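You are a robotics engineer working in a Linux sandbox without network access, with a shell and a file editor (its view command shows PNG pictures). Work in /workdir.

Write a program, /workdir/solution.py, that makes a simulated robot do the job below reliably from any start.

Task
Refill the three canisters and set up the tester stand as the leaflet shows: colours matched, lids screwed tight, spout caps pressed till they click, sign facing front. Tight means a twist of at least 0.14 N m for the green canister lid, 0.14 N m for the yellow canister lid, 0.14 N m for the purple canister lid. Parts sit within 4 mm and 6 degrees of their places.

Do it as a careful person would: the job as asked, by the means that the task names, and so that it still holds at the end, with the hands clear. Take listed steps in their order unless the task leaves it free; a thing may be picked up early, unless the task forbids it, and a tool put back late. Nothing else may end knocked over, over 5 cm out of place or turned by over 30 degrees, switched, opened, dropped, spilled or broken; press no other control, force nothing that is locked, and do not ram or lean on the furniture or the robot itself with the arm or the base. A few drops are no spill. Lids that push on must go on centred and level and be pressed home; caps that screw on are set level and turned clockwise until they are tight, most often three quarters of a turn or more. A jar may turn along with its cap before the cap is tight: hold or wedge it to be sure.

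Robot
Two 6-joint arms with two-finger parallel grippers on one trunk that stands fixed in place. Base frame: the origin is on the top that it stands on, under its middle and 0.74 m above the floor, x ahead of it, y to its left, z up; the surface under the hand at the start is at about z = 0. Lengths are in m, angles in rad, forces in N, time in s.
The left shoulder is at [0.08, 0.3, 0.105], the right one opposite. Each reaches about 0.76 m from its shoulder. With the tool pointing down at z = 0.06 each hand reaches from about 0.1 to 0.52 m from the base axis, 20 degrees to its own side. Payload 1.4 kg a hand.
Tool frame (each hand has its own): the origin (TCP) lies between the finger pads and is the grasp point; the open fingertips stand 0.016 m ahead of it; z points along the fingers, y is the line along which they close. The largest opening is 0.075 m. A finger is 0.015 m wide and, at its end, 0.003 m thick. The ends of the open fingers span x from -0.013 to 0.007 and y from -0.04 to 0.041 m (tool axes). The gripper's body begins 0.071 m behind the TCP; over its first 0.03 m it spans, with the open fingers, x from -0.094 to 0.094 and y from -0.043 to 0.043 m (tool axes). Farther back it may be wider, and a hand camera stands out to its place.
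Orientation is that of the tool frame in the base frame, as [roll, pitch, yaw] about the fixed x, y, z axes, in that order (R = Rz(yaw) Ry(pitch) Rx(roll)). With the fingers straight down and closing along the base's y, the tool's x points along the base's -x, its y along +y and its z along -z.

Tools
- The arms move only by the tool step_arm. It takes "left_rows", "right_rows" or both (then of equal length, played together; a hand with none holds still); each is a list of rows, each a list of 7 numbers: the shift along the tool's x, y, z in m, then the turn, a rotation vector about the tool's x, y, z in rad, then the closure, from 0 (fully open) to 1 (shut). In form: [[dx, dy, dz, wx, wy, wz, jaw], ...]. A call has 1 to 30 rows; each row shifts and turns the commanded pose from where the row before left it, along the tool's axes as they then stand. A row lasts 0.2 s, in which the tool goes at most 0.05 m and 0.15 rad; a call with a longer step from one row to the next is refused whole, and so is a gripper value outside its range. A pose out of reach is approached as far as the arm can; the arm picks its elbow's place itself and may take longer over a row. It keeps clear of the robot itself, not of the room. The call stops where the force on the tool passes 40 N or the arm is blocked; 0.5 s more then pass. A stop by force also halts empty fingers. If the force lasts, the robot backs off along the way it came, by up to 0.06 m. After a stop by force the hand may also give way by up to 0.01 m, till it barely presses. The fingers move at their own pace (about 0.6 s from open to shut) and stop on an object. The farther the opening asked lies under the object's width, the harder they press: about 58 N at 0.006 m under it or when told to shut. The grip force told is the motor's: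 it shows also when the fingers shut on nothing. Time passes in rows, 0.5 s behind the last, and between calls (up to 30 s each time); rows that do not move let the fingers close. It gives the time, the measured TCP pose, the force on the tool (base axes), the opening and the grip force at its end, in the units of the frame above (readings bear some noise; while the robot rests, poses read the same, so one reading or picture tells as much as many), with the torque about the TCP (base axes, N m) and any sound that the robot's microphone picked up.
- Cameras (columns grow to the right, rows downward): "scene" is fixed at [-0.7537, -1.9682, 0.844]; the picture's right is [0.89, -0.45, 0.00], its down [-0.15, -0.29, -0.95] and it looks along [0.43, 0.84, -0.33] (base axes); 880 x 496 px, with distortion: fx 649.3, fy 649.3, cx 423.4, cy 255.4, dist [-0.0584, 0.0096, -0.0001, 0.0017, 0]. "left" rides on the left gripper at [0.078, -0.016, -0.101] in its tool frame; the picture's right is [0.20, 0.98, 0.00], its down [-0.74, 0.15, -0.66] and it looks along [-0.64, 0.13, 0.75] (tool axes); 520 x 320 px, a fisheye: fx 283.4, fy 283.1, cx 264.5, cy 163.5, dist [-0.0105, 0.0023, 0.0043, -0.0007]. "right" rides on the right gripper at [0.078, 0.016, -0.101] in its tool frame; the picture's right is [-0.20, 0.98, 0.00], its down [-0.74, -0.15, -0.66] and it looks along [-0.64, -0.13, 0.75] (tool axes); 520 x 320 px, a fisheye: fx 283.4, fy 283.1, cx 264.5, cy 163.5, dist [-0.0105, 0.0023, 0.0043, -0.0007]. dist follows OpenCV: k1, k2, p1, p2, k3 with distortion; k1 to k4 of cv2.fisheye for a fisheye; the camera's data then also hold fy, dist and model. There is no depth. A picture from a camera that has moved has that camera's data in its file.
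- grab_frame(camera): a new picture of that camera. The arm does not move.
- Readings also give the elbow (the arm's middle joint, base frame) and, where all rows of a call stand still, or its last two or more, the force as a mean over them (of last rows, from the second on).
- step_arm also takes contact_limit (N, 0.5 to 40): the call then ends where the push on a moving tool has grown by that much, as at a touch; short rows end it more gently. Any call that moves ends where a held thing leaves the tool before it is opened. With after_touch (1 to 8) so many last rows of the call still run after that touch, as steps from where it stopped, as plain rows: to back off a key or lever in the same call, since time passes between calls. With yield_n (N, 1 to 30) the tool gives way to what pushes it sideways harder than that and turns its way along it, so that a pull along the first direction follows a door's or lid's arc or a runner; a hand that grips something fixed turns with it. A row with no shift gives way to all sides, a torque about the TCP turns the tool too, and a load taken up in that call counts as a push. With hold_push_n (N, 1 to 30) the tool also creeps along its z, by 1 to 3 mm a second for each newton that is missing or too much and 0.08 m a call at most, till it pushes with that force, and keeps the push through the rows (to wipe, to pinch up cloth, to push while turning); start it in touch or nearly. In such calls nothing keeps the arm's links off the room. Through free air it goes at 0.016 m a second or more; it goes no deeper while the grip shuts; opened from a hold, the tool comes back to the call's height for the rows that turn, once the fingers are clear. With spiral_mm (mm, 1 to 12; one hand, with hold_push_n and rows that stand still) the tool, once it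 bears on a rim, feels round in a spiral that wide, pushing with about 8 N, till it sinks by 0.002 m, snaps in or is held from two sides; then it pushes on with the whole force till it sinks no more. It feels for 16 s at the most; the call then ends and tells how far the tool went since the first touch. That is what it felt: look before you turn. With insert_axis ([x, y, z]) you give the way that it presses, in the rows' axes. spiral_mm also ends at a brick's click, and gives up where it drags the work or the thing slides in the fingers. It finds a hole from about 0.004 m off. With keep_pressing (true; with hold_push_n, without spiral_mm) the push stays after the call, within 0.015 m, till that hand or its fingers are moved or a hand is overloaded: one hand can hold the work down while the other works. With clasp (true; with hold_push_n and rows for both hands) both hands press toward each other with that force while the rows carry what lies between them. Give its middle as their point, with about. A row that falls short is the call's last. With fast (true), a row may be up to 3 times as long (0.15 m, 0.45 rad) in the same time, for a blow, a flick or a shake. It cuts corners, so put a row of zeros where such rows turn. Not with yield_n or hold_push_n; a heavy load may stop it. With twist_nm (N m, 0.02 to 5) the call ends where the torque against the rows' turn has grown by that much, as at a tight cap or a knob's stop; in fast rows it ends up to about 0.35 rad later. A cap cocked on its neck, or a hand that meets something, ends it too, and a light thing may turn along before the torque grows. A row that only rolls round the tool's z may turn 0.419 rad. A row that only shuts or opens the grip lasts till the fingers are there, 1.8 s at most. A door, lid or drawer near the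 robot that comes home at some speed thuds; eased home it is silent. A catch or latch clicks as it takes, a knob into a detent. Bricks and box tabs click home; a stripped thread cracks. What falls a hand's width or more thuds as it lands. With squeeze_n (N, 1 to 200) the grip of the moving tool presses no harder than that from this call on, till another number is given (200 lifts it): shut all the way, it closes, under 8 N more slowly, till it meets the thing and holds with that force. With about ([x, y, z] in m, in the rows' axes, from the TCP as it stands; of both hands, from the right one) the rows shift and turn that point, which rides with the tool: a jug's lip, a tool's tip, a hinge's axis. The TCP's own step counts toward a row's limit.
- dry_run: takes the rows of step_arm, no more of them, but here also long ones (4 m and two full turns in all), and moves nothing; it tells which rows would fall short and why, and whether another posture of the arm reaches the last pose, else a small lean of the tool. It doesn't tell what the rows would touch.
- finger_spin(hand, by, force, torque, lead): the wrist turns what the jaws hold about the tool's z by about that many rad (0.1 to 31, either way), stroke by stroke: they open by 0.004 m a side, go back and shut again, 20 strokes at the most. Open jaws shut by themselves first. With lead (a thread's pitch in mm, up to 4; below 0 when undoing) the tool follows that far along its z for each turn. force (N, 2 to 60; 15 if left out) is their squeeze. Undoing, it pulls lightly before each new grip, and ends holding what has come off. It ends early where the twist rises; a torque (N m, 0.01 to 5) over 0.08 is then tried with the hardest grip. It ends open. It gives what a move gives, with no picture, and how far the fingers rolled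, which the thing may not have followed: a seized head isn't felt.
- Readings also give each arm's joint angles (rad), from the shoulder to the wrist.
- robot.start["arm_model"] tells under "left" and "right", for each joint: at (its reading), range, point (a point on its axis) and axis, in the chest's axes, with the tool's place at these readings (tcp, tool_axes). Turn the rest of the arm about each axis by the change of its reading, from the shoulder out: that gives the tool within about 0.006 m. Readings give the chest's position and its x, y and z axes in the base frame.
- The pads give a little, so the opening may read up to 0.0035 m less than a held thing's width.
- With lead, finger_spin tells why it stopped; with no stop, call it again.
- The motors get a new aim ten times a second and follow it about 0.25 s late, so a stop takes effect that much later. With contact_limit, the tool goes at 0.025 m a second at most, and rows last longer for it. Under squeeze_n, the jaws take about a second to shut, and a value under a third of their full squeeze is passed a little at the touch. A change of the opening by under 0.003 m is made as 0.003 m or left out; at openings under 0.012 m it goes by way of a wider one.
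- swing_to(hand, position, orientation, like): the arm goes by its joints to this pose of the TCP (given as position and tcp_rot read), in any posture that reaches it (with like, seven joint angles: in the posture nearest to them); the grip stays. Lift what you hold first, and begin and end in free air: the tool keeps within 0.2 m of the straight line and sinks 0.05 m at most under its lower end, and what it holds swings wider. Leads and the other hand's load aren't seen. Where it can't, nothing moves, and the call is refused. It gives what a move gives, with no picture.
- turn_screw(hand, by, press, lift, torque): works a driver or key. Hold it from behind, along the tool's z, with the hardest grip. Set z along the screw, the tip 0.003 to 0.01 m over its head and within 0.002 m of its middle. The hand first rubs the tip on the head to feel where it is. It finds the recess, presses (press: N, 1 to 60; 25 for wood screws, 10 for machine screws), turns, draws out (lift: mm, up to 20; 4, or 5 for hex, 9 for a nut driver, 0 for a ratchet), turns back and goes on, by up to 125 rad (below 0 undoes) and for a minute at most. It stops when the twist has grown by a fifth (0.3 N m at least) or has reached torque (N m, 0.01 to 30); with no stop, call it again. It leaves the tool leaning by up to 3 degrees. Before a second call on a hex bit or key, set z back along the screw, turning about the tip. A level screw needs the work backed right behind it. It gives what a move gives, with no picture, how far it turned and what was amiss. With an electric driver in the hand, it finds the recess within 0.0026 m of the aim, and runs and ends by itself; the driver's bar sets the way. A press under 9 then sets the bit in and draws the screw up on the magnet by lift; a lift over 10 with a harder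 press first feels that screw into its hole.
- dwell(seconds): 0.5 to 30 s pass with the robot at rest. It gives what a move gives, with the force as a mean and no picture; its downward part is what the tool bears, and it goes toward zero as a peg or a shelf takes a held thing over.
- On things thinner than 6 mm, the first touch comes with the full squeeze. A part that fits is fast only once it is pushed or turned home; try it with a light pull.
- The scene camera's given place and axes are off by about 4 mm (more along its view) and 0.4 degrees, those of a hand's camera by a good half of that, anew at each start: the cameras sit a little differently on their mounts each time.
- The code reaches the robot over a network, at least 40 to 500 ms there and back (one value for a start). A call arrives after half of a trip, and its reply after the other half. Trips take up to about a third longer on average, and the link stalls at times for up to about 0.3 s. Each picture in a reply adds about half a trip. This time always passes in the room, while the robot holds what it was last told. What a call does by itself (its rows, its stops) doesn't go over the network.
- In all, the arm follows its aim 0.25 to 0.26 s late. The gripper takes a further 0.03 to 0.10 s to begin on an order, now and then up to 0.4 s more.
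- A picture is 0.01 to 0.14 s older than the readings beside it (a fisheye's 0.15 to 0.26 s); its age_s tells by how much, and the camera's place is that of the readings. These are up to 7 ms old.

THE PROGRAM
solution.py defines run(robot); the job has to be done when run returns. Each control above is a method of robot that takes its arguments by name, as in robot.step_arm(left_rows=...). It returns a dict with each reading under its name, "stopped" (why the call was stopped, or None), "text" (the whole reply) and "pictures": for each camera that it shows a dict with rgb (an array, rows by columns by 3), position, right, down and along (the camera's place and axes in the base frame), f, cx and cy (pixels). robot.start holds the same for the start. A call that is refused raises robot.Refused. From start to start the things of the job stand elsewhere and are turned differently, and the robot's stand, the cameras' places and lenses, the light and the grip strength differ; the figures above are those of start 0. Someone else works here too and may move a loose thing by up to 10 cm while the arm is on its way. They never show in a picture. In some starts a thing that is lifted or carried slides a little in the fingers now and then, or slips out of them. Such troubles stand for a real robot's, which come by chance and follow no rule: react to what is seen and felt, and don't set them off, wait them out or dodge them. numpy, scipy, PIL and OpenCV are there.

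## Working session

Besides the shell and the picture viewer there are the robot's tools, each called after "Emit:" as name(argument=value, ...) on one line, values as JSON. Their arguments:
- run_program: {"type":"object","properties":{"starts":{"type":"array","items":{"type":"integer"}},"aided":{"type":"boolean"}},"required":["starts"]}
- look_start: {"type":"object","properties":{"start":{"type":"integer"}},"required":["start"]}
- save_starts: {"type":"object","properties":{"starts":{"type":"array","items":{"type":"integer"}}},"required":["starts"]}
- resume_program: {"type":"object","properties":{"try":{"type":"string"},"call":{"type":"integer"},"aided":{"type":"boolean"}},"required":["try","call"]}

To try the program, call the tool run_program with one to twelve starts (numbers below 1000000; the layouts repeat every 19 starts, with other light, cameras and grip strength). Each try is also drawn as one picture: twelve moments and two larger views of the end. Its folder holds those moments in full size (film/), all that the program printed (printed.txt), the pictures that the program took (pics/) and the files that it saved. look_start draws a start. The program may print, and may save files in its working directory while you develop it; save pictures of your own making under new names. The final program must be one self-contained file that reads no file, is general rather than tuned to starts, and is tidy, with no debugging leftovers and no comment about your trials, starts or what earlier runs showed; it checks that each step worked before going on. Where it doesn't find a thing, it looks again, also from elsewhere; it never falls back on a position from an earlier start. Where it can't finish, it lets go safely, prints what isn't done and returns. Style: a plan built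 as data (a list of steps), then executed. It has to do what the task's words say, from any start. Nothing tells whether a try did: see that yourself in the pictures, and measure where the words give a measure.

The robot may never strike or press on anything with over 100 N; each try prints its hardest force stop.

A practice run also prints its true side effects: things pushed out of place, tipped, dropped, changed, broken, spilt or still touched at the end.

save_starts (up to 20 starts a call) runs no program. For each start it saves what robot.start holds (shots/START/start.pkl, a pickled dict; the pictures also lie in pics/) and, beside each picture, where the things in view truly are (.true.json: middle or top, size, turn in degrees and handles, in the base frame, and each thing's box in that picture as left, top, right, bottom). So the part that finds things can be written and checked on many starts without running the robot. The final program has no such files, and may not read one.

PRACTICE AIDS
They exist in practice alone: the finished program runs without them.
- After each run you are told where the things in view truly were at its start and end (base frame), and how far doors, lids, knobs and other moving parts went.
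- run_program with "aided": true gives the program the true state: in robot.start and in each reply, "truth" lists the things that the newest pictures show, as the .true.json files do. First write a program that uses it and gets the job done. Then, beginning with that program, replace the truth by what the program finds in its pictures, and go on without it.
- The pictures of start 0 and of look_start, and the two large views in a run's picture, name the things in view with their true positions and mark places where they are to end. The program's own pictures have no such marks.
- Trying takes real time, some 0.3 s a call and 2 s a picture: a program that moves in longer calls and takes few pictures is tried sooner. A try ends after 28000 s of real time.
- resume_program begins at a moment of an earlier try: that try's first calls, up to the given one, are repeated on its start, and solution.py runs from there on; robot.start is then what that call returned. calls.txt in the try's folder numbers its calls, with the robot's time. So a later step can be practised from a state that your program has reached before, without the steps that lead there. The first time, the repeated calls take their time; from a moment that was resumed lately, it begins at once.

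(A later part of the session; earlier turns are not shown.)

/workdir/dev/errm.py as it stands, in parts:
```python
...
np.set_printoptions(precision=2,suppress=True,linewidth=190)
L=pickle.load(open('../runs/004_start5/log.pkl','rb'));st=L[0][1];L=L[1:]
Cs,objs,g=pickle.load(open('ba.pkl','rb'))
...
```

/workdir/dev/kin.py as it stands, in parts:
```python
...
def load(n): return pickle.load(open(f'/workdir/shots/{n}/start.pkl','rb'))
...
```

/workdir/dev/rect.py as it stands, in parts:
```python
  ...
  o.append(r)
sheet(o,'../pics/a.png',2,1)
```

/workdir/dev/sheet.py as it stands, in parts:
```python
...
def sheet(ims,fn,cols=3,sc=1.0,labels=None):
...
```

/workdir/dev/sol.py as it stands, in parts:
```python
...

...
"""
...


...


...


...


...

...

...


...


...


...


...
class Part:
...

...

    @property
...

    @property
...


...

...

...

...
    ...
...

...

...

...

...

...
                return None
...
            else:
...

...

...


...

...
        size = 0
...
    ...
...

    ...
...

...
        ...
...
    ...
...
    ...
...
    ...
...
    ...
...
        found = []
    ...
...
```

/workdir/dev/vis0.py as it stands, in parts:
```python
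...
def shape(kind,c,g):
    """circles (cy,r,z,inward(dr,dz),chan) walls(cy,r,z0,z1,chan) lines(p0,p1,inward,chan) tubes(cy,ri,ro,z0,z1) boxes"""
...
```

View /workdir/pics/a.png

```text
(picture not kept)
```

```bash
mkdir -p /workdir/dev/src; cd /workdir/dev/src; cat > 1_head.py <<'EOF'
"""Refill the three wipes canisters and set up the tester stand as its leaflet shows.

The hand cameras find every part by fitting its outline to the edges in their pictures.
One Kalman filter holds the parts' poses together with the errors of both arms' readings,
so each picture also calibrates the arm that took it. The job is a list of steps, and each
step is checked by sight or feel before the next begins. Units are m, rad, N and s.
"""
import itertools
from collections import namedtuple

import cv2
import numpy as np
from scipy.spatial.transform import Rotation

COLOURS = ("green", "yellow", "purple")
UP = np.array([0.0, 0.0, 1.0])


class Trouble(Exception):
    """An action did not work out; the step may be tried again."""


# ---------------------------------------------------------------- poses

def turn(vector):
    return cv2.Rodrigues(np.asarray(vector, float))[0]


def turn_vector(matrix):
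    return Rotation.from_matrix(matrix).as_rotvec()


def pose(position=(0, 0, 0), axes=np.eye(3)):
    result = np.eye(4)
    result[:3, :3], result[:3, 3] = axes, position
    return result


def inverse(frame):
    return pose(-frame[:3, :3].T @ frame[:3, 3], frame[:3, :3].T)


def twist_pose(twist):
    return pose(twist[:3], turn(twist[3:]))


def adjoint(frame):
    """Takes a small shift and turn in the frame's own axes to the outer axes."""
    axes = frame[:3, :3]
    return np.block([[axes, np.cross(frame[:3, 3], axes.T).T], [np.zeros((3, 3)), axes]])


def apply(frame, points):
    return np.asarray(points) @ frame[:3, :3].T + frame[:3, 3]


def shifted(frame, shift):
    return pose(frame[:3, 3] + shift, frame[:3, :3])


def turned(frame, vector, pivot):
    axes = turn(vector)
    return pose(pivot - axes @ pivot, axes) @ frame


def blend(first, second, share):
    swing = turn_vector(second[:3, :3] @ first[:3, :3].T)
    return pose(first[:3, 3] + share * (second[:3, 3] - first[:3, 3]), turn(share * swing) @ first[:3, :3])


def nearest_axes(columns):
    left, _, right = np.linalg.svd(np.array(columns, float).T)
    return left @ right


def tool_axes(heading, lean):
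    """Fingers down, leaning towards the heading and closing across it."""
    return turn(UP * heading) @ turn([0, -lean, 0]) @ np.diag([-1.0, 1.0, -1.0])


def lean_of(frame):
    """The angle between a frame's z and the vertical."""
    return float(np.arccos(np.clip(frame[2, 2], -1, 1)))


def length(vector):
    return float(np.linalg.norm(vector))


# ---------------------------------------------------------------- the parts' shapes
# Each has its origin under its middle, with z up. An edge's shade names what lies on its
# inner side: a colour, "own" for the part's colour, "light" or "dark".

Tube = namedtuple("Tube", "y inner outer bottom top")
Box = namedtuple("Box", "low high")
Circle = namedtuple("Circle", "y radius z outward upward shade")
Flank = namedtuple("Flank", "radius bottom top shade")
Line = namedtuple("Line", "start end inward facing shade")
Shape = namedtuple("Shape", "solids edges width height colour_z")

RING_Y = {"green": 0.095, "yellow": 0.0, "purple": -0.095}
PLATE_Z, RING_Z, SLOT_X, RAIL_Z, BLOCK_SLOT_Z = 0.006, 0.0285, -0.066, 0.0153, 0.005


def rectangle(x0, x1, y, z, sense, shade, facing=0):
    """Four level edges. With facing, each counts only from its outer (1) or inner (-1) side."""
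    sides = [((x0, -y), (x0, y), (1, 0)), ((x1, -y), (x1, y), (-1, 0)),
             ((x0, y), (x1, y), (0, -1)), ((x0, -y), (x1, -y), (0, 1))]
    return [Line((*a, z), (*b, z), (sense * u, sense * v, 0), (-facing * u, -facing * v, 0) if facing else UP, shade)
            for a, b, (u, v) in sides]


def stand_shape():
    solids = [Box((-0.078, -0.145, 0), (0.039, 0.145, PLATE_Z)),
              Box((SLOT_X - 0.006, -0.08, 0), (SLOT_X + 0.006, 0.08, RAIL_Z))]
    edges = (rectangle(-0.0775, 0.0391, 0.1444, PLATE_Z, 1, "dark", -1) + rectangle(-0.0775, 0.0391, 0.1444, 0, 1, "dark", 1)
             + rectangle(SLOT_X - 0.006, SLOT_X + 0.006, 0.0796, RAIL_Z, 1, "light")
             + rectangle(SLOT_X - 0.0019, SLOT_X + 0.0019, 0.0755, RAIL_Z, -1, "light"))
    for colour, y in RING_Y.items():
        solids.append(Tube(y, 0.0277, 0.032, 0, RING_Z))
        edges += [Circle(y, 0.032, RING_Z, -1, 0, colour), Circle(y, 0.0277, RING_Z, 1, 0, colour),
                  Circle(y, 0.032, PLATE_Z, 0, 1, colour), Circle(y, 0.0277, PLATE_Z, 0, 1, colour)]
    return Shape(solids, edges, 0.29, RING_Z, 0.02)


def sign_shape():
    """A thin board along y, with its printed face towards -x."""
    x, y, z = 0.0015, 0.075, 0.045
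    edges = rectangle(-x, x, y, z, 1, "own")
    for side in (-1, 1):
        edges.append(Line((side * x, -y, 0), (side * x, y, 0), UP, (side, 0, 0), "own"))
        edges += [Line((side * x, end * y, 0), (side * x, end * y, z), (0, -end, 0), (side, 0, 0), "own") for end in (-1, 1)]
    return Shape([Box((-x, -y, 0), (x, y, z))], edges, 2 * x, z, 0.035)


SHAPES = {
    "stand": stand_shape(),
    "sign": sign_shape(),
    "block": Shape([Box((-0.016, -0.05, 0), (0.016, 0.05, 0.015))], [], 0.032, 0.015, 0),
    "canister": Shape([Tube(0, 0.0234, 0.0264, 0, 0.0997)],
                      [Circle(0, 0.0264, 0.0116, 0, 1, "own"), Circle(0, 0.0264, 0.0809, 0, -1, "own"),
                       Circle(0, 0.0273, 0.0997, -1, 0, "light"), Circle(0, 0.0234, 0.0997, 1, 0, "light"),
                       Flank(0.0264, 0.015, 0.077, "own")], 0.053, 0.1, 0.046),
    "roll": Shape([Tube(0, 0, 0.0217, 0, 0.0816), Tube(0, 0, 0.005, 0, 0.101)],
                  [Circle(0, 0.0217, 0.0161, 0, 1, "own"), Circle(0, 0.0217, 0.0538, 0, -1, "own"),
                   Circle(0, 0.0215, 0.0816, -1, 0, "light"), Flank(0.0217, 0.019, 0.051, "own")], 0.0435, 0.101, 0.035),
    "lid": Shape([Tube(0, 0.009, 0.0306, 0, 0.0167), Tube(0, 0.009, 0.012, 0, 0.023)],
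                 [Circle(0, 0.0306, 0, 0, 1, "own"), Circle(0, 0.0306, 0.0167, -1, 0, "own"),
                  Circle(0, 0.0088, 0.023, 1, 0, "own")], 0.0612, 0.023, 0.012),
    "cap": Shape([Tube(0, 0, 0.016, 0, 0.0124)],
                 [Circle(0, 0.016, 0, 0, 1, "own"), Circle(0, 0.016, 0.0124, -1, 0, "own")], 0.032, 0.014, 0.009),
}


def sample_edge(edge, eye):
    """Points on an edge as seen from the eye, with its direction and the way to its inner side."""
    if isinstance(edge, Circle):
        angles = np.linspace(0, 2 * np.pi, 48 if edge.radius > 0.01 else 20, endpoint=False)
        out = np.c_[np.cos(angles), np.sin(angles), 0 * angles]
        return out * edge.radius + [0, edge.y, edge.z], np.cross(UP, out), out * edge.outward + UP * edge.upward
    if isinstance(edge, Flank):
        spread = np.arccos(min(1, edge.radius / max(length(eye[:2]), 1e-6)))
        angles = np.arctan2(eye[1], eye[0]) + np.repeat([-spread, spread], 12)
        out = np.c_[np.cos(angles), np.sin(angles), 0 * angles]
        return out * edge.radius + np.outer(np.tile(np.linspace(edge.bottom, edge.top, 12), 2), UP), out * 0 + UP, -out
    run = np.subtract(edge.end, edge.start)
    count = int(np.clip(length(run) / 0.005, 2, 24))
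    points = edge.start + np.outer((np.arange(count) + 0.5) / count, run)
    if np.dot(eye - edge.start, edge.facing) < 0:
        points = points[:0]
    return points, points * 0 + run / length(run), points * 0 + edge.inward


def hides(solid, eye, points, grow):
    """Which points the solid, grown by so much, hides from the eye."""
    ray = points - eye
    ray[np.abs(ray) < 1e-9] = 1e-9
    if isinstance(solid, Box):
        ends = np.array([(np.array(solid.low) - grow - eye) / ray, (np.array(solid.high) + grow - eye) / ray])
        return np.maximum(ends.min(0).max(1), 0) < np.minimum(ends.max(0).min(1), 1)
    ends = np.clip((np.array([[solid.bottom - grow], [solid.top + grow]]) - eye[2]) / ray[:, 2], 0, 1)
    first, last = ends.min(0), ends.max(0)
    start, ray = eye[:2] - [0, solid.y], ray[:, :2]
    closest = np.clip(-(ray @ start) / (ray ** 2).sum(1), first, last)
    radii = np.linalg.norm(start + np.array([first, closest, last])[..., None] * ray, axis=2)
    return (last > first) & (radii[1] < solid.outer + grow) & (radii.max(0) > solid.inner - grow)


def distance_to(solid, points):
    if isinstance(solid, Box):
        outside = np.maximum(solid.low - points, points - solid.high)
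    else:
        outside = np.stack([np.hypot(points[..., 0], points[..., 1] - solid.y) - solid.outer,
                            np.maximum(solid.bottom - points[..., 2], points[..., 2] - solid.top)], -1)
    return np.linalg.norm(np.maximum(outside, 0), axis=-1) + np.minimum(outside.max(-1), 0)


class Part:
    """A thing on the bench. While an arm holds it, its place is told in that tool's frame."""

    def __init__(self, kind, colour=None):
        self.kind, self.colour, self.shape = kind, colour, SHAPES[kind]
        self.name = f"{colour} {kind}" if colour in COLOURS else kind
        self.place = None
        self.holder = None
        self.support = None
        self.states = None

    @property
    def pose(self):
        return self.holder.tool @ self.place if self.holder else self.place

    @property
    def position(self):
        return self.pose[:3, 3]


EOF
cat > 2_arm.py <<'EOF'
# ---------------------------------------------------------------- the arms

JOINTS = [0, 1, 3, 4, 5, 6]
SQUARE = np.array([0, 0, 1, 1, 1, 0]) * np.pi / 2
OPEN_GAP = 0.075
# A finger's sections, in the tool frame: z, its two ends in x, and its thickness.
FINGER = [(0.016, -0.011, 0.004, 0.003), (0.0, -0.026, 0.005, 0.006), (-0.015, -0.043, 0.005, 0.01),
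          (-0.03, -0.06, 0.005, 0.017), (-0.045, -0.08, 0.006, 0.029), (-0.06, -0.105, 0.006, 0.029)]
PAD = np.array([-0.004, 0.0, 0.008])
# An arm's errors: joint offsets, play in the joints, and the poses of its base, tool and camera.
OFFSETS, PLAY, BASE, TOOL, MOUNT = (slice(6 * i, 6 * i + 6) for i in range(5))
PLAY_SPREAD = 0.0022
ERROR_SPREAD = np.repeat([0.025, PLAY_SPREAD, 0.007, 0.015, 0.005, 0.01, 0.0015, 0.004], [6, 6, 3, 3, 3, 3, 3, 3])


def finger_points(gap, side, count=2):
    return np.array([[x, side * (gap / 2 + y), z] for z, back, front, thickness in FINGER
                     for x in np.linspace(back, front, count) for y in (0, thickness)])


class Arm:
    """One arm: its kinematics, its calibration and the calls that move it."""

    def __init__(self, link, side):
        self.link, self.side = link, side
        start = link.reading
        model, chest = start["arm_model"][side], np.array(start["chest position"])
        self.limits = np.array(model["range"])[JOINTS]
        self.zero = np.array(model["at"])[JOINTS]
        self.pivots = np.array(model["point"])[JOINTS] + chest
        self.axes = np.array([axis / length(axis) for axis in np.array(model["axis"])[JOINTS]])
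        self.tip = pose(model["tcp"] + chest, nearest_axes(model["tool_axes"]))
        self.tip, self.pivots, self.axes = self.chain(SQUARE)
        self.zero = SQUARE
        told = pose(self.read("position"), Rotation.from_euler("xyz", self.read("tcp_rot")).as_matrix())
        camera = start["pictures"][side]
        self.mount = inverse(told) @ pose(camera["position"], nearest_axes([camera[k] for k in ("right", "down", "along")]))
        self.errors = np.zeros(len(ERROR_SPREAD))
        self.states = None
        self.seen_at = self.joints
        self.aim = self.chain(self.joints)[0]
        self.jaw = 0.0
        self.load = None

    def read(self, name):
        return self.link.reading[f"{self.side}_{name}"]

    @property
    def joints(self):
        return np.array(self.read("joint angles"))[JOINTS]

    @property
    def gap(self):
        return self.read("finger_gap")

    @property
    def tool(self):
        return self.true_tool(self.joints)

    @property
    def camera(self):
        return self.tool @ self.mount @ twist_pose(self.errors[MOUNT])

    def chain(self, joints):
        """The uncalibrated tool pose, and a point on each joint's axis with its direction."""
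        frame, pivots, axes = np.eye(4), [], []
        for pivot, axis, angle in zip(self.pivots, self.axes, joints - self.zero):
            pivots.append(apply(frame, pivot))
            axes.append(frame[:3, :3] @ axis)
            frame = frame @ turned(np.eye(4), axis * angle, pivot)
        return frame @ self.tip, np.array(pivots), np.array(axes)

    def base_error(self):
        return pose(self.pivots[0]) @ twist_pose(self.errors[BASE]) @ pose(-self.pivots[0])

    def true_tool(self, joints):
        frame = self.chain(joints + self.errors[OFFSETS] + self.errors[PLAY])[0]
        return self.base_error() @ frame @ twist_pose(self.errors[TOOL])

    def error_twists(self):
        """How each error moves the camera, as twists in the base frame."""
        _, pivots, axes = self.chain(self.joints + self.errors[OFFSETS])
        joints = adjoint(self.base_error()) @ np.vstack([np.cross(pivots, axes).T, axes.T])
        return np.hstack([joints, joints, adjoint(pose(self.pivots[0])), adjoint(self.tool), adjoint(self.camera)])

    def solve(self, tool, margin=0.02):
        """The joint readings that put the tool truly at this pose, or None."""
        frame = inverse(self.base_error()) @ tool @ inverse(twist_pose(self.errors[TOOL])) @ inverse(self.tip)
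        base, shoulder, elbow, wrist = self.pivots[:4]
        hub = np.array([*self.pivots[5, :2], self.pivots[4, 2]])
        centre = apply(frame, hub) - base
        heading = np.arctan2(centre[1], centre[0])
        rest = turn(-UP * heading) @ frame[:3, :3]
        pitch = np.arctan2(rest[0, 2], rest[2, 2])
        reach = turn(-UP * heading) @ centre + base - turn([0, pitch, 0]) @ (hub - wrist) - shoulder
        upper, fore = length(elbow - shoulder), length(wrist - elbow)
        cosine = (reach @ reach - upper ** 2 - fore ** 2) / (2 * upper * fore)
        if abs(cosine) > 0.96:
            return None
        bend = np.arccos(cosine)
        lift = np.arctan2(reach[0], reach[2]) - np.arctan2(fore * np.sin(bend), upper + fore * cosine)
        bend -= np.arctan2((wrist - elbow)[0], (wrist - elbow)[2])
        joints = SQUARE - self.errors[OFFSETS] - self.errors[PLAY] + [
            heading * self.axes[0, 2], lift, bend, pitch - lift - bend,
            np.arcsin(np.clip(-rest[1, 2], -1, 1)) * self.axes[4, 0], np.arctan2(rest[1, 0], rest[1, 1]) * self.axes[5, 2]]
        inside = (joints > self.limits[:, 0] + margin) & (joints < self.limits[:, 1] - margin)
        return joints if inside.all() and abs(joints[4] - SQUARE[4]) < 1.3 else None

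    def hand_balls(self, gap):
        """Balls (x, y, z, radius) that cover the fingers, gripper and camera, in the tool frame."""
        points = np.vstack([finger_points(gap, side, 6) for side in (-1, 1)]
                           + [list(itertools.product(np.linspace(-0.108, 0.008, 6), np.linspace(-0.045, 0.045, 5), [-0.063, -0.09]))])
        lens = self.mount[:3, 3]
        balls = [[*(lens + [0.009, 0, -0.011]), 0.021], [0.04, lens[1] / 2, -0.12, 0.012], [0.01, 0, -0.123, 0.012]]
        balls += [[-0.044, 0, z, 0.032] for z in (-0.11, -0.145, -0.18)]
        return np.vstack([np.c_[points, np.zeros(len(points))], balls])

    def link_balls(self, joints):
        """Balls along the base and upper arm, and along the forearm and wrist."""
        _, pivots, axes = self.chain(joints + self.errors[OFFSETS])
        near = [[*self.pivots[0, :2], 0.04, 0.055]] + [[*p, 0.042] for p in np.linspace(pivots[1], pivots[2], 8)]
        far = [[*p, 0.04] for p in np.linspace(pivots[2], pivots[3], 7)]
        far.append([*(pivots[4] + 0.02 * axes[4] * self.axes[4, 0]), 0.042])
        return np.array(near), np.array(far)

    def play(self, aims, **options):
        """Send the aim through these uncalibrated poses. Returns why it was stopped, or None."""
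        rows = []
        for aim in aims:
            step = inverse(self.aim) @ aim
            count = int(max(length(step[:3, 3]) / 0.048, length(turn_vector(step[:3, :3])) / 0.145)) + 1
            for stop in [blend(self.aim, aim, (i + 1) / count) for i in range(count)]:
                step = inverse(self.aim) @ stop
                rows.append([*map(float, step[:3, 3]), *map(float, turn_vector(step[:3, :3])), float(self.jaw)])
                self.aim = stop
        for first in range(0, len(rows), 30):
            stopped = self.link.call("step_arm", **{f"{self.side}_rows": rows[first:first + 30]}, **options)["stopped"]
            if stopped:
                self.aim = self.chain(self.joints)[0]
                return stopped
        return None

    def travel(self, path):
        """Follow joint waypoints through free air."""
        aims = [self.chain(joints)[0] for joints in path]
        stopped = self.play(aims)
        if stopped:
            raise Trouble(f"the {self.side} arm was stopped: {stopped}")
        self.aim = blend(self.aim, self.chain(self.joints)[0], 0.25)

    def aim_for(self, tool):
        """The uncalibrated pose that belongs to a true one close to where the tool is."""
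        joints = self.solve(tool, -0.2)
        if joints is None:
            raise Trouble(f"the {self.side} arm cannot reach there")
        return self.chain(joints)[0]

    def move(self, tools, **options):
        """Go through these true poses, keeping the aim's present lead over the tool."""
        lead = inverse(self.chain(self.joints)[0]) @ self.aim
        return self.play([self.aim_for(tool) @ lead for tool in tools], **options)

    def glide(self, tools, **options):
        """Aim at these true poses themselves."""
        return self.play([self.aim_for(tool) for tool in tools], **options)

    def set_gap(self, gap, **options):
        self.jaw = float(np.clip(1 - gap / OPEN_GAP, 0, 1))
        self.play([self.aim], **options)


class Link:
    """The calls to the robot, with the newest readings and what was heard."""

    def __init__(self, robot):
        self.robot, self.reading = robot, dict(robot.start)
        self.sounds = []

    def call(self, name, **arguments):
        try:
            reply = getattr(self.robot, name)(**arguments)
        except self.robot.Refused as refusal:
            raise Trouble(f"{name} was refused: {refusal}") from None
        self.reading.update(reply)
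        self.sounds += [word for word in ("click", "thud", "crack") if word in reply["text"]]
        return reply


EOF
cat > 3_vision.py <<'EOF'
# ---------------------------------------------------------------- pictures

Outline = namedtuple("Outline", "points pixels normals shades")
Fit = namedtuple("Fit", "twist information evidence share count")


class Picture:
    """A hand camera's picture, with a map of each shade and of what the fingers hide."""

    def __init__(self, data, arm):
        self.data = data
        self.image = cv2.GaussianBlur(data["rgb"].astype(np.float32), (0, 0), 0.6)
        self.size = np.array(self.image.shape[1::-1])
        self.blocked = self.finger_mask(arm)
        logs = np.log(self.image + 12)
        tint = logs[..., 1] - (logs[..., 0] + logs[..., 2]) / 2
        bench = (tint > 0.08) & (tint < 0.25) & ~self.blocked
        if bench.mean() > 0.03:
            logs += np.log([122, 147, 133], dtype=np.float32) - np.median(logs[bench], axis=0)
        red, green, blue = logs.transpose(2, 0, 1)
        self.shades = {
            "green": np.minimum(green - red - 0.19, green - blue - 0.1) / 0.22,
            "yellow": (np.minimum(red, green) - blue - 3 * np.maximum(0, red - green - 0.3)) / 0.4,
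            "purple": np.minimum(blue - green, 2.5 * (red - green + 0.12)) / 0.25,
            "red": (red - green - 0.15 - 1.5 * np.maximum(0, np.abs(green - blue) - 0.15)) / 0.25,
            "light": 3 * (red - 4.6), "dark": 3 * (4.9 - green)}

    def project(self, points):
        data = self.data
        radius = np.hypot(points[..., 0], points[..., 1]) + 1e-12
        angle = np.arctan2(radius, points[..., 2])
        scale = angle * np.polyval([*data["dist"][::-1], 1], angle ** 2) / radius
        return points[..., :2] * scale[..., None] * [data["f"], data["fy"]] + [data["cx"], data["cy"]]

    def rays(self, pixels):
        data = self.data
        flat = (pixels - np.array([data["cx"], data["cy"]])) / [data["f"], data["fy"]]
        bent = np.linalg.norm(flat, axis=1) + 1e-12
        angle = bent / np.polyval([*data["dist"][::-1], 1], bent ** 2)
        return np.c_[flat * (np.sin(angle) / bent)[:, None], np.cos(angle)]

    def finger_mask(self, arm):
        mask = np.zeros(self.size[::-1], np.uint8)
        for side in (-1, 1):
            sections = self.project(apply(inverse(arm.mount), finger_points(arm.gap, side))).reshape(-1, 4, 2)
            for pair in zip(sections, sections[1:]):
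                cv2.fillConvexPoly(mask, cv2.convexHull(np.vstack(pair).astype(np.int32)), 1)
        mask[int(0.84 * self.size[1]):] = 1
        return cv2.dilate(mask, cv2.getStructuringElement(cv2.MORPH_ELLIPSE, (15, 15))) > 0

    def shows(self, pixels):
        inside = ((pixels > 3) & (pixels < self.size - 4)).all(1)
        inside[inside] = ~self.blocked[pixels[inside, 1].astype(int), pixels[inside, 0].astype(int)]
        return inside

    def shade_at(self, shades, pixels):
        """Each row of pixels read in its own shade's map."""
        pixels = pixels.astype(np.float32)
        values = np.zeros(pixels.shape[:2], np.float32)
        for shade in set(shades):
            rows = shades == shade
            values[rows] = cv2.remap(self.shades[shade], pixels[rows], None, cv2.INTER_LINEAR, borderMode=cv2.BORDER_REPLICATE)
        return values

    def outline(self, part, view, others):
        """The part's visible edges if it stood at the pose `view` in the camera frame."""
        eye = inverse(view)[:3, 3]
        pieces = [sample_edge(edge, eye) for edge in part.shape.edges]
        points, along, inward = (np.vstack(column) for column in zip(*pieces))
        shades = np.repeat([part.colour if e.shade == "own" else e.shade for e in part.shape.edges], [len(p[0]) for p in pieces])
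        seen = apply(view, points)
        pixels = self.project(seen)
        along, inward = (self.project(apply(view, points + 1e-4 * way)) - pixels for way in (along, inward))
        normals = along[:, ::-1] * [1, -1] / (np.linalg.norm(along, axis=1)[:, None] + 1e-12)
        breadth = (normals * inward).sum(1) * np.linalg.norm(seen, axis=1) / (1e-4 * self.data["f"])
        keep = self.shows(pixels) & (np.abs(breadth) > 0.12)
        for solid in part.shape.solids:
            keep[keep] = ~hides(solid, eye, points[keep], -0.0005)
        for other, other_view in others:
            into = inverse(other_view)
            for solid in other.shape.solids:
                keep[keep] = ~hides(solid, into[:3, 3], apply(into, seen[keep]), 0.002)
        return Outline(points[keep], pixels[keep], -np.sign(breadth[keep])[:, None] * normals[keep], shades[keep])

    def best_shift(self, outline, reach):
        """The shift in the picture that lays the outline best on its shades."""
        pixels, normals, shades = (column[::1 + len(outline.pixels) // 150] for column in outline[1:])
        steps = np.linspace(-reach, reach, 2 * min(int(reach / 1.5) + 1, 15) + 1)
        shifts = np.array(list(itertools.product(steps, steps)))
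        inner, outer = (np.clip(self.shade_at(shades, (pixels + way * normals)[:, None] + shifts), 0.2, 1.2) for way in (-1.8, 2.2))
        weights = np.where(np.isin(shades, ("light", "dark")), 0.5, 1)
        return shifts[np.argmax(weights @ (inner - outer) * (1 - 0.1 * (shifts ** 2).sum(1) / reach ** 2))]

    def find_edges(self, outline, reach):
        """How far along its normal each point's edge lies, and whether one was found."""
        offsets = np.arange(-reach - 2, reach + 2.01, 0.5)
        pixels = (outline.pixels[:, None] + offsets[:, None] * outline.normals[:, None]).astype(np.float32)
        profile = cv2.remap(self.image, pixels, None, cv2.INTER_CUBIC, borderMode=cv2.BORDER_REPLICATE)
        slope = np.linalg.norm(profile[:, 5:-3] - profile[:, 3:-5], axis=2)
        shade = self.shade_at(outline.shades, pixels)
        inner, outer = shade[:, :-8], shade[:, 8:]
        fitting = np.where(np.isin(outline.shades, ("light", "dark"))[:, None], inner > outer + 0.15, inner > 0.7)
        peak = np.pad((slope[:, 1:-1] >= slope[:, :-2]) & (slope[:, 1:-1] > slope[:, 2:]), ((0, 0), (1, 1)))
        offsets = offsets[4:-4]
        merit = (fitting & peak & (slope > 5)) * np.minimum(slope, 25) * np.exp(-0.5 * (offsets / (0.6 * reach)) ** 2)
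        rows, best = np.arange(len(merit)), np.clip(merit.argmax(1), 1, len(offsets) - 2)
        before, top, after = (slope[rows, best + i] for i in (-1, 0, 1))
        fine = np.clip(0.5 * (before - after) / np.minimum(before - 2 * top + after, -1e-6), -0.5, 0.5)
        return offsets[best] + 0.5 * fine, merit[rows, best] > 0

    def pixel_rates(self, points, view):
        """How the points' pixels move with a twist of the part."""
        pixels = self.project(apply(view, points))
        moves = [np.eye(3)[i] for i in range(3)] + [np.cross(np.eye(3)[i], points) for i in range(3)]
        return np.stack([(self.project(apply(view, points + 1e-5 * move)) - pixels) / 1e-5 for move in moves], -1)

    def fit(self, part, view, spread, others):
        """Fit the part's outline, starting from `view` with that covariance. None if out of sight."""
        prior, twist = np.linalg.inv(spread), np.zeros(6)
        for reach in (None, 6, 4, 2.5, 2):
            now = view @ twist_pose(twist)
            outline = self.outline(part, now, others)
            if len(outline.points) < 16:
                return None
            rates = self.pixel_rates(outline.points, now)
            if reach is None:
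                doubt = np.sqrt(np.einsum("nai,ij,naj->na", rates, spread, rates).max(1).mean())
                misses = outline.normals @ self.best_shift(outline, np.clip(3 * doubt, 4, 45))
                found, scales = np.ones(len(misses), bool), [100]
            else:
                misses, found = self.find_edges(outline, reach)
                scales = np.maximum(reach * 0.6 ** np.arange(5), 0.5)
            rates = np.einsum("na,nai->ni", outline.normals, rates)
            misses, noise = misses + rates @ twist, 1.0 if reach else 10.0
            for scale in scales:
                weights = found / (1 + ((misses - rates @ twist) / scale) ** 2) / noise ** 2
                information, evidence = (rates.T * weights) @ rates, rates.T @ (weights * misses)
                twist = np.linalg.solve(information + prior, evidence)
        agree = found & (np.abs(misses - rates @ twist) < 0.8)
        return Fit(twist, information, evidence, agree.mean(), int(agree.sum()))

    def patches(self, colour):
        """The pixels of each sizeable patch of a colour."""
        mask = ((self.shades[colour] > 0.9) & ~self.blocked).astype(np.uint8)
        count, labels, stats, _ = cv2.connectedComponentsWithStats(cv2.morphologyEx(mask, cv2.MORPH_CLOSE, np.ones((3, 3))))
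        return [np.argwhere(labels == i)[:, ::-1] for i in range(1, count) if stats[i, cv2.CC_STAT_AREA] > 90]

    def covers(self, part, view, pixels):
        """The share of the pixels that the part would cover."""
        into = inverse(view)
        far = apply(into, self.rays(pixels[::1 + len(pixels) // 150]))
        return np.any([hides(solid, into[:3, 3], far, 0.002) for solid in part.shape.solids], axis=0).mean()


# ---------------------------------------------------------------- what is known of the bench

ON_BENCH = (0.03, 0.03, 0.0003, 0.001, 0.001, 0.2)
FIT_NOISE = np.diag(np.repeat([0.00025, 0.003], 3) ** 2)


class World:
    """The parts' poses and the arms' errors, with one covariance over them all."""

    def __init__(self, arms):
        self.arms = arms
        self.stand, self.sign, self.block = Part("stand"), Part("sign", "red"), Part("block")
        self.parts = [self.stand] + [Part(k, c) for k in ("lid", "canister", "roll", "cap") for c in COLOURS] + [self.sign]
        size = 0
        for owner, count in [(arm, len(ERROR_SPREAD)) for arm in arms] + [(part, 6) for part in self.parts]:
            owner.states, size = slice(size, size + count), size + count
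        self.covariance = np.diag(np.r_[ERROR_SPREAD, ERROR_SPREAD, np.zeros(6 * len(self.parts))] ** 2)

    def part(self, kind, colour=None):
        return next(p for p in self.parts if p.kind == kind and colour in (None, p.colour))

    def known(self):
        return [part for part in self.parts + [self.block] if part.place is not None]

    def put(self, part, place, spread, holder=None, support=None):
        """Take the part to be at this place, whatever was thought before."""
        part.place, part.holder, part.support = place, holder, support
        self.covariance[part.states, :] = self.covariance[:, part.states] = 0
        self.doubt(part, spread)

    def doubt(self, part, spread):
        self.covariance[part.states, part.states] += np.diag(np.square(spread))

    def forget(self, part):
        self.put(part, None, np.zeros(6))

    def account_for_motion(self, arm):
        """The play in a joint is drawn anew as the joint moves."""
        kept = np.exp(-np.abs(arm.joints - arm.seen_at) / 0.03 - 0.05)
        index = np.arange(arm.states.start, arm.states.stop)[PLAY]
        arm.errors[PLAY] *= kept
        arm.seen_at = arm.joints
        self.covariance[index, :] *= kept[:, None]
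        self.covariance[:, index] *= kept
        self.covariance[index, index] += PLAY_SPREAD ** 2 * (1 - kept ** 2)
        self.covariance[arm.states, arm.states] += np.diag((0.01 * ERROR_SPREAD) ** 2)

    def sensitivity(self, arm, part):
        """How the states change the part's pose as that arm's camera sees it."""
        twists = arm.error_twists()
        if part.holder:
            twists[:, :MOUNT.start] = 0
        matrix = np.zeros((6, len(self.covariance)))
        matrix[:, arm.states] = -adjoint(inverse(part.pose)) @ twists
        matrix[:, part.states] = np.eye(6)
        return matrix

    def in_the_way(self, arm, part, view):
        """The other parts that may hide this one, each with its pose in the camera frame."""
        into, result = inverse(arm.camera), []
        sight = apply(view, UP * part.shape.height / 2)
        for other in self.known():
            other_view = into @ other.pose
            middle = apply(other_view, UP * other.shape.height / 2)
            aside = length(middle - sight * np.clip(middle @ sight / (sight @ sight), 0, 1))
            if other is not part and aside < sum(0.16 if p.kind == "stand" else 0.08 for p in (part, other)):
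                result.append((other, other_view))
        return result

    def try_fit(self, arm, picture, part):
        view = inverse(arm.camera) @ part.pose
        if length(view[:3, 3]) > 0.62:
            return None
        matrix = self.sensitivity(arm, part)
        spread = matrix @ self.covariance @ matrix.T + FIT_NOISE
        fit = picture.fit(part, view, 2 * spread, self.in_the_way(arm, part, view))
        if fit and fit.twist @ np.linalg.solve(spread, fit.twist) > 40:
            return fit._replace(share=0.0)
        return fit

    def update(self, arm, part, fit):
        matrix = self.sensitivity(arm, part)
        cross = self.covariance @ matrix.T
        gain = cross @ np.linalg.inv(np.eye(6) + fit.information @ (matrix @ cross + FIT_NOISE))
        change = gain @ fit.evidence
        self.covariance -= gain @ fit.information @ cross.T
        self.covariance = (self.covariance + self.covariance.T) / 2
        for each in self.arms:
            each.errors += change[each.states]
        for each in self.parts:
            if each.place is not None:
                each.place = each.place @ twist_pose(change[each.states])

    def observe(self, arm, picture):
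        """Learn from a picture. Returns the parts that it shows where they were expected, or newly."""
        self.account_for_motion(arm)
        seen, missed = [], []
        for part in self.parts:
            if part.place is not None and part.holder in (None, arm):
                fit = self.try_fit(arm, picture, part)
                if fit and fit.share > 0.6 and fit.count >= 16:
                    self.update(arm, part, fit)
                    seen.append(part)
                elif fit and not part.holder and not part.support:
                    missed.append(part)
        seen += self.discover(arm, picture, seen)
        if self.sign in seen and not self.sign.holder and not self.sign.support:
            self.block.place = shifted(self.sign.pose, -UP * BLOCK_SLOT_Z)
            self.read_sign(arm, picture)
        return seen

    def guesses(self, arm, picture, part, colour, patch):
        """Where the part might stand if this patch of colour belongs to it."""
        camera = arm.camera
        rays = picture.rays(patch) @ camera[:3, :3].T
        if rays[:, 2].max() > -0.25:
            return []
        spots = camera[:3, 3] + rays * ((part.shape.colour_z - camera[2, 3]) / rays[:, 2:])
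        middle = spots.mean(0) * [1, 1, 0]
        if not 0.02 < middle[0] < 0.66 or np.ptp(spots, axis=0).max() > (0.22 if part.kind != "cap" else 0.07):
            return []
        if part.kind == "stand":
            return [pose(middle, turn(UP * yaw)) @ pose([0, -RING_Y[colour], 0]) for yaw in (0, -0.2, 0.2)]
        if part.kind == "sign":
            (x, y), sides, angle = cv2.minAreaRect(spots[:, :2].astype(np.float32))
            yaw = (np.radians(angle) + np.pi / 2 * (sides[0] > sides[1]) + np.pi / 2) % np.pi - np.pi / 2
            return [pose([x, y, BLOCK_SLOT_Z], turn(UP * yaw))] if max(sides) > 0.125 else []
        if part.shape.height > 0.05:
            towards = (camera[:3, 3] - middle) * [1, 1, 0]
            middle -= 0.3 * part.shape.width * towards / length(towards)
        return [pose(middle)]

    def discover(self, arm, picture, seen):
        """Explain patches of colour by loose parts that were not found where expected."""
        found = []
        for colour in COLOURS + ("red",):
            for patch in picture.patches(colour):
                into = inverse(arm.camera)
                shown = [p for p in self.known() if p in seen + found or p.holder or p.support or p is self.stand]
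                if any(picture.covers(p, into @ p.pose, patch) > 0.5 for p in shown if p.colour in (colour, None)):
                    continue
                options = [p for p in self.parts if p not in shown and (p.colour == colour or p is self.stand and colour in COLOURS)]
                trials = [self.try_guess(arm, picture, part, guess, patch)
                          for part in options for guess in self.guesses(arm, picture, part, colour, patch)]
                trials = [trial for trial in trials if trial]
                if trials:
                    _, part, guess, fit = max(trials, key=lambda trial: trial[0])
                    self.put(part, guess, ON_BENCH)
                    self.update(arm, part, fit)
                    found.append(part)
        return found

    def try_guess(self, arm, picture, part, guess, patch):
        kept = part.place, self.covariance.copy()
        self.put(part, guess, ON_BENCH)
        fit = self.try_fit(arm, picture, part)
        if fit and fit.share > 0.5:
            guess = guess @ twist_pose(fit.twist * [1, 1, 0, 0, 0, part.kind in ("stand", "sign")])
            self.put(part, guess, ON_BENCH)
            fit = self.try_fit(arm, picture, part)
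        part.place, self.covariance = kept
        if fit and fit.share > 0.72 and fit.count >= (250 if part is self.stand else 40):
            cover = picture.covers(part, inverse(arm.camera) @ guess @ twist_pose(fit.twist), patch)
            if cover > 0.9:
                return fit.share * cover, part, guess, fit
        return None

    def read_sign(self, arm, picture):
        """The back of the sign is plain red: turn its frame round if the front looks so, or the back does not."""
        view = inverse(arm.camera) @ self.sign.pose
        eye = inverse(view)[:3, 3]
        pixels = picture.project(apply(view, list(itertools.product([0], np.linspace(-0.06, 0.06, 13), (0.02, 0.027, 0.034)))))
        if abs(eye[0]) > 0.3 * length(eye) and picture.shows(pixels).all():
            plain = (picture.shade_at(np.array(["red"]), pixels[None]) > 0.8).mean() > 0.7
            if plain != (eye[0] > 0):
                self.put(self.sign, self.sign.pose @ pose(axes=turn(UP * np.pi)), (0.002, 0.002, 0.0003, 0.01, 0.01, 0.02))


EOF
cd ..; cat > build.sh <<'EOF'
#!/bin/bash
cd /workdir/dev; cat src/[0-9]*.py > sol.py
EOF
chmod +x build.sh; ./build.sh
cat > dbg.py <<'EOF'
import pickle,cv2,numpy as np,time
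import sol as S
from sheet import sheet
np.set_printoptions(precision=4,suppress=True,linewidth=170)
class FakeRobot:
    class Refused(Exception):pass
    def __init__(s,start):s.start=start
def draw(W,arm,pic,seen,sc=1.5):
    im=pic.data['rgb'].copy();e=cv2.morphologyEx(pic.blocked.astype(np.uint8),cv2.MORPH_GRADIENT,np.ones((2,2)))>0;im[e]=(255,255,0)
    im=cv2.resize(im,None,fx=sc,fy=sc,interpolation=cv2.INTER_CUBIC)
    for p in W.parts:
        if p.place is None or p.holder not in(None,arm):continue
        v=S.inverse(arm.camera)@p.pose;o=pic.outline(p,v,W.in_the_way(arm,p,v))
        if not len(o.pixels):continue
        d,ok=pic.find_edges(o,2)
        for u,k,e in zip(o.pixels,ok,d):cv2.circle(im,tuple(np.round((u+.5)*sc-.5).astype(int).tolist()),1,((0,255,255) if p in seen else (0,0,255)) if k and abs(e)<.8 else (255,0,0),-1)
    return im
def tname(p): return {'canister':f'{p.colour} wipes canister','roll':f'{p.colour} banded wipes roll','lid':f'{p.colour} canister lid','cap':f'{p.colour} spout cap','sign':'tester sign'}.get(p.kind)
EOF
cat > t1.py <<'EOF'
from dbg import *
L=pickle.load(open('../runs/004_start5/log.pkl','rb'));st=L[0][1];L=L[1:]
link=S.Link(FakeRobot(st));arms=[S.Arm(link,s) for s in('left','right')];W=S.World(arms);A={a.side:a for a in arms}
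for a in arms:
    q=a.joints+.1*np.random.randn(6)-[0,0,0,.3,0,0];a.errors=np.random.randn(30)*S.ERROR_SPREAD;print('ik',a.solve(a.true_tool(q))-q);a.errors*=0
T={t['name']:t for t in st['truth']};ims=[]
for i,l in enumerate(L):
    link.reading.update(l[2]);a=A[l[1]];t=time.time();pic=S.Picture(l[3],a);c0=a.camera;seen=W.observe(a,pic);D=S.inverse(c0)@a.camera
    print(i,round(time.time()-t,2),np.round(D[:3,3]*1e3,1),np.degrees(S.turn_vector(D[:3,:3])).round(2),' '.join(p.name.replace('reen ','').replace('ellow ','').replace('urple ','') for p in seen))
    ims.append(draw(W,a,pic,seen,1.4))
for p in W.parts: print(p.name,None if p.place is None else ((p.position[:2]-T[tname(p)]['centre'][:2]) if tname(p) else p.position),None if p.place is None else np.degrees(S.turn_vector(p.place[:3,:3])).round(1))
sheet([ims[i] for i in(0,1,14,16,26,30)],'../pics/a.png',2)
EOF
python3 t1.py
```

```text
ik [ 0.0001  0.0001 -0.0001  0.      0.      0.0001]
ik [-0.0001 -0.0002  0.0002  0.     -0.     -0.0001]
0 0.42 [-4.7  1.5  7.3] [0.69 1.19 0.1 ] groll stand ycap yroll
1 0.29 [5.3 8.8 1.4] [-0.68  0.03 -0.15] stand groll ycap gcap proll
2 0.07 [-0.7 -2.   1.5] [-0.09  0.34  0.21] groll proll pcap
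3 0.13 [ 5.8 -3.9 -2.9] [ 0.79 -0.11  0.97] stand groll yroll gcap ycap pcanister
4 0.14 [ 1.5  0.1 -0.7] [-0.07 -0.14  0.  ] stand pcanister groll yroll gcap ycap gcanister
5 0.17 [-1.5 -1.9  0.9] [-0.48 -0.07  0.06] stand gcanister pcanister yroll glid ycanister plid
6 0.04 [-0.4  0.1  0.3] [-0.09 -0.12  0.06] glid gcanister ycanister
7 0.02 [-0.   0.3 -0.2] [0.01 0.03 0.  ] glid
8 0.08 [ 0.4  0.5 -0.3] [-0.22  0.14 -0.17] stand glid plid gcanister ycanister pcanister yroll
9 0.15 [-0.5 -0.1  1.2] [ 0.15 -0.03  0.18] stand plid gcanister pcanister yroll proll gcap ycap pcap
10 0.14 [ 0.7  1.2 -0.6] [ 0.04  0.08 -0.29] stand glid plid gcanister ycanister pcanister yroll gcap
11 0.15 [ 0.4 -0.3  0.7] [ 0.27 -0.05  0.05] stand pcanister groll yroll proll gcap ycap pcap
12 0.08 [-0.2  0.2  0.3] [-0.18 -0.23  0.02] stand plid gcanister pcanister groll yroll
13 0.19 [ 0.3 -0.4 -1. ] [-0.07 -0.29  0.09] stand glid plid pcanister gcap ylid
14 0.11 [ 0.2 -0.1  0.5] [ 0.12  0.27 -0.23] stand plid gcanister pcanister groll yroll gcap sign
15 0.09 [-0.1  0.1  0.1] [-0.03 -0.16  0.27] stand glid plid gcanister ycanister pcanister yroll
16 0.19 [-11.   -6.7  -2. ] [-0.57  3.02 -2.62] stand ylid groll yroll proll gcap pcap
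17 0.13 [ 1.  -1.7  2. ] [-0.6   0.11 -0.05] stand ylid pcanister
18 0.07 [-0.2 -1.   0.3] [-0.25  0.15  0.04] stand plid gcanister
19 0.13 [ 0.8 -0.4 -2.8] [ 0.21 -0.28 -0.24] stand ylid pcanister yroll gcap sign
20 0.24 [-0.6  0.  -0.5] [-0.17  0.03  0.13] stand ylid yroll proll gcap sign
21 0.22 [-4.3  3.   2.6] [-0.15  0.21 -0.19] stand proll gcap pcap
22 0.05 [ 0.4 -0.1 -0.2] [-0.01  0.04  0.01] proll
23 0.04 [ 0.1 -0.1 -0.2] [ 0.02 -0.05  0.03] 
24 0.2 [-0.6  0.6  0.2] [-0.23 -0.16  0.11] yroll proll
25 0.25 [-0.4 -0.6  0.4] [ 0.12  0.2  -0.08] stand ylid plid yroll proll gcap sign
26 0.16 [-0.7 -0.9 -0.8] [ 0.17 -0.16  0.17] stand ylid plid gcanister yroll
27 0.16 [-0.3 -0.5 -1.8] [ 0.3   0.24 -0.03] stand pcanister yroll proll gcap ycap pcap
28 0.14 [-0.5  0.7  0.9] [-0.19 -0.25  0.04] stand ylid plid gcanister ycanister yroll proll gcap ycap pcap sign
29 0.17 [ 0.3 -0.5 -0. ] [0.04 0.06 0.01] stand plid gcanister proll gcap ycap pcap
30 0.14 [-0.5  0.4  0.1] [-0.17 -0.05  0.03] stand yroll proll gcap pcap
stand [ 0.3329  0.0328 -0.0003] [-0.   0.1  0.7]
green lid [-0.0093  0.0015] [ 0. -0. -0.]
yellow lid [-0.0054  0.0013] [0. 0. 0.]
purple lid [-0.0077  0.0021] [ 0. -0. -0.]
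green canister [-0.0079  0.0037] [0. 0. 0.]
yellow canister [-0.0088  0.0032] [-0. -0. -0.]
purple canister [-0.0056  0.0044] [-0.  0.  0.]
green roll [-0.0009  0.0011] [ 0. -0.  0.]
yellow roll [-0.0033  0.0037] [ 0. -0.  0.]
purple roll [0.0001 0.0043] [ 0. -0.  0.]
green cap [-0.0013  0.0039] [-0. -0. -0.]
yellow cap [-0.0004  0.0027] [-0. -0.  0.]
purple cap [0.0014 0.0034] [-0. -0.  0.]
sign [-0.0037  0.0005] [-0.   0.  -9.5]
```

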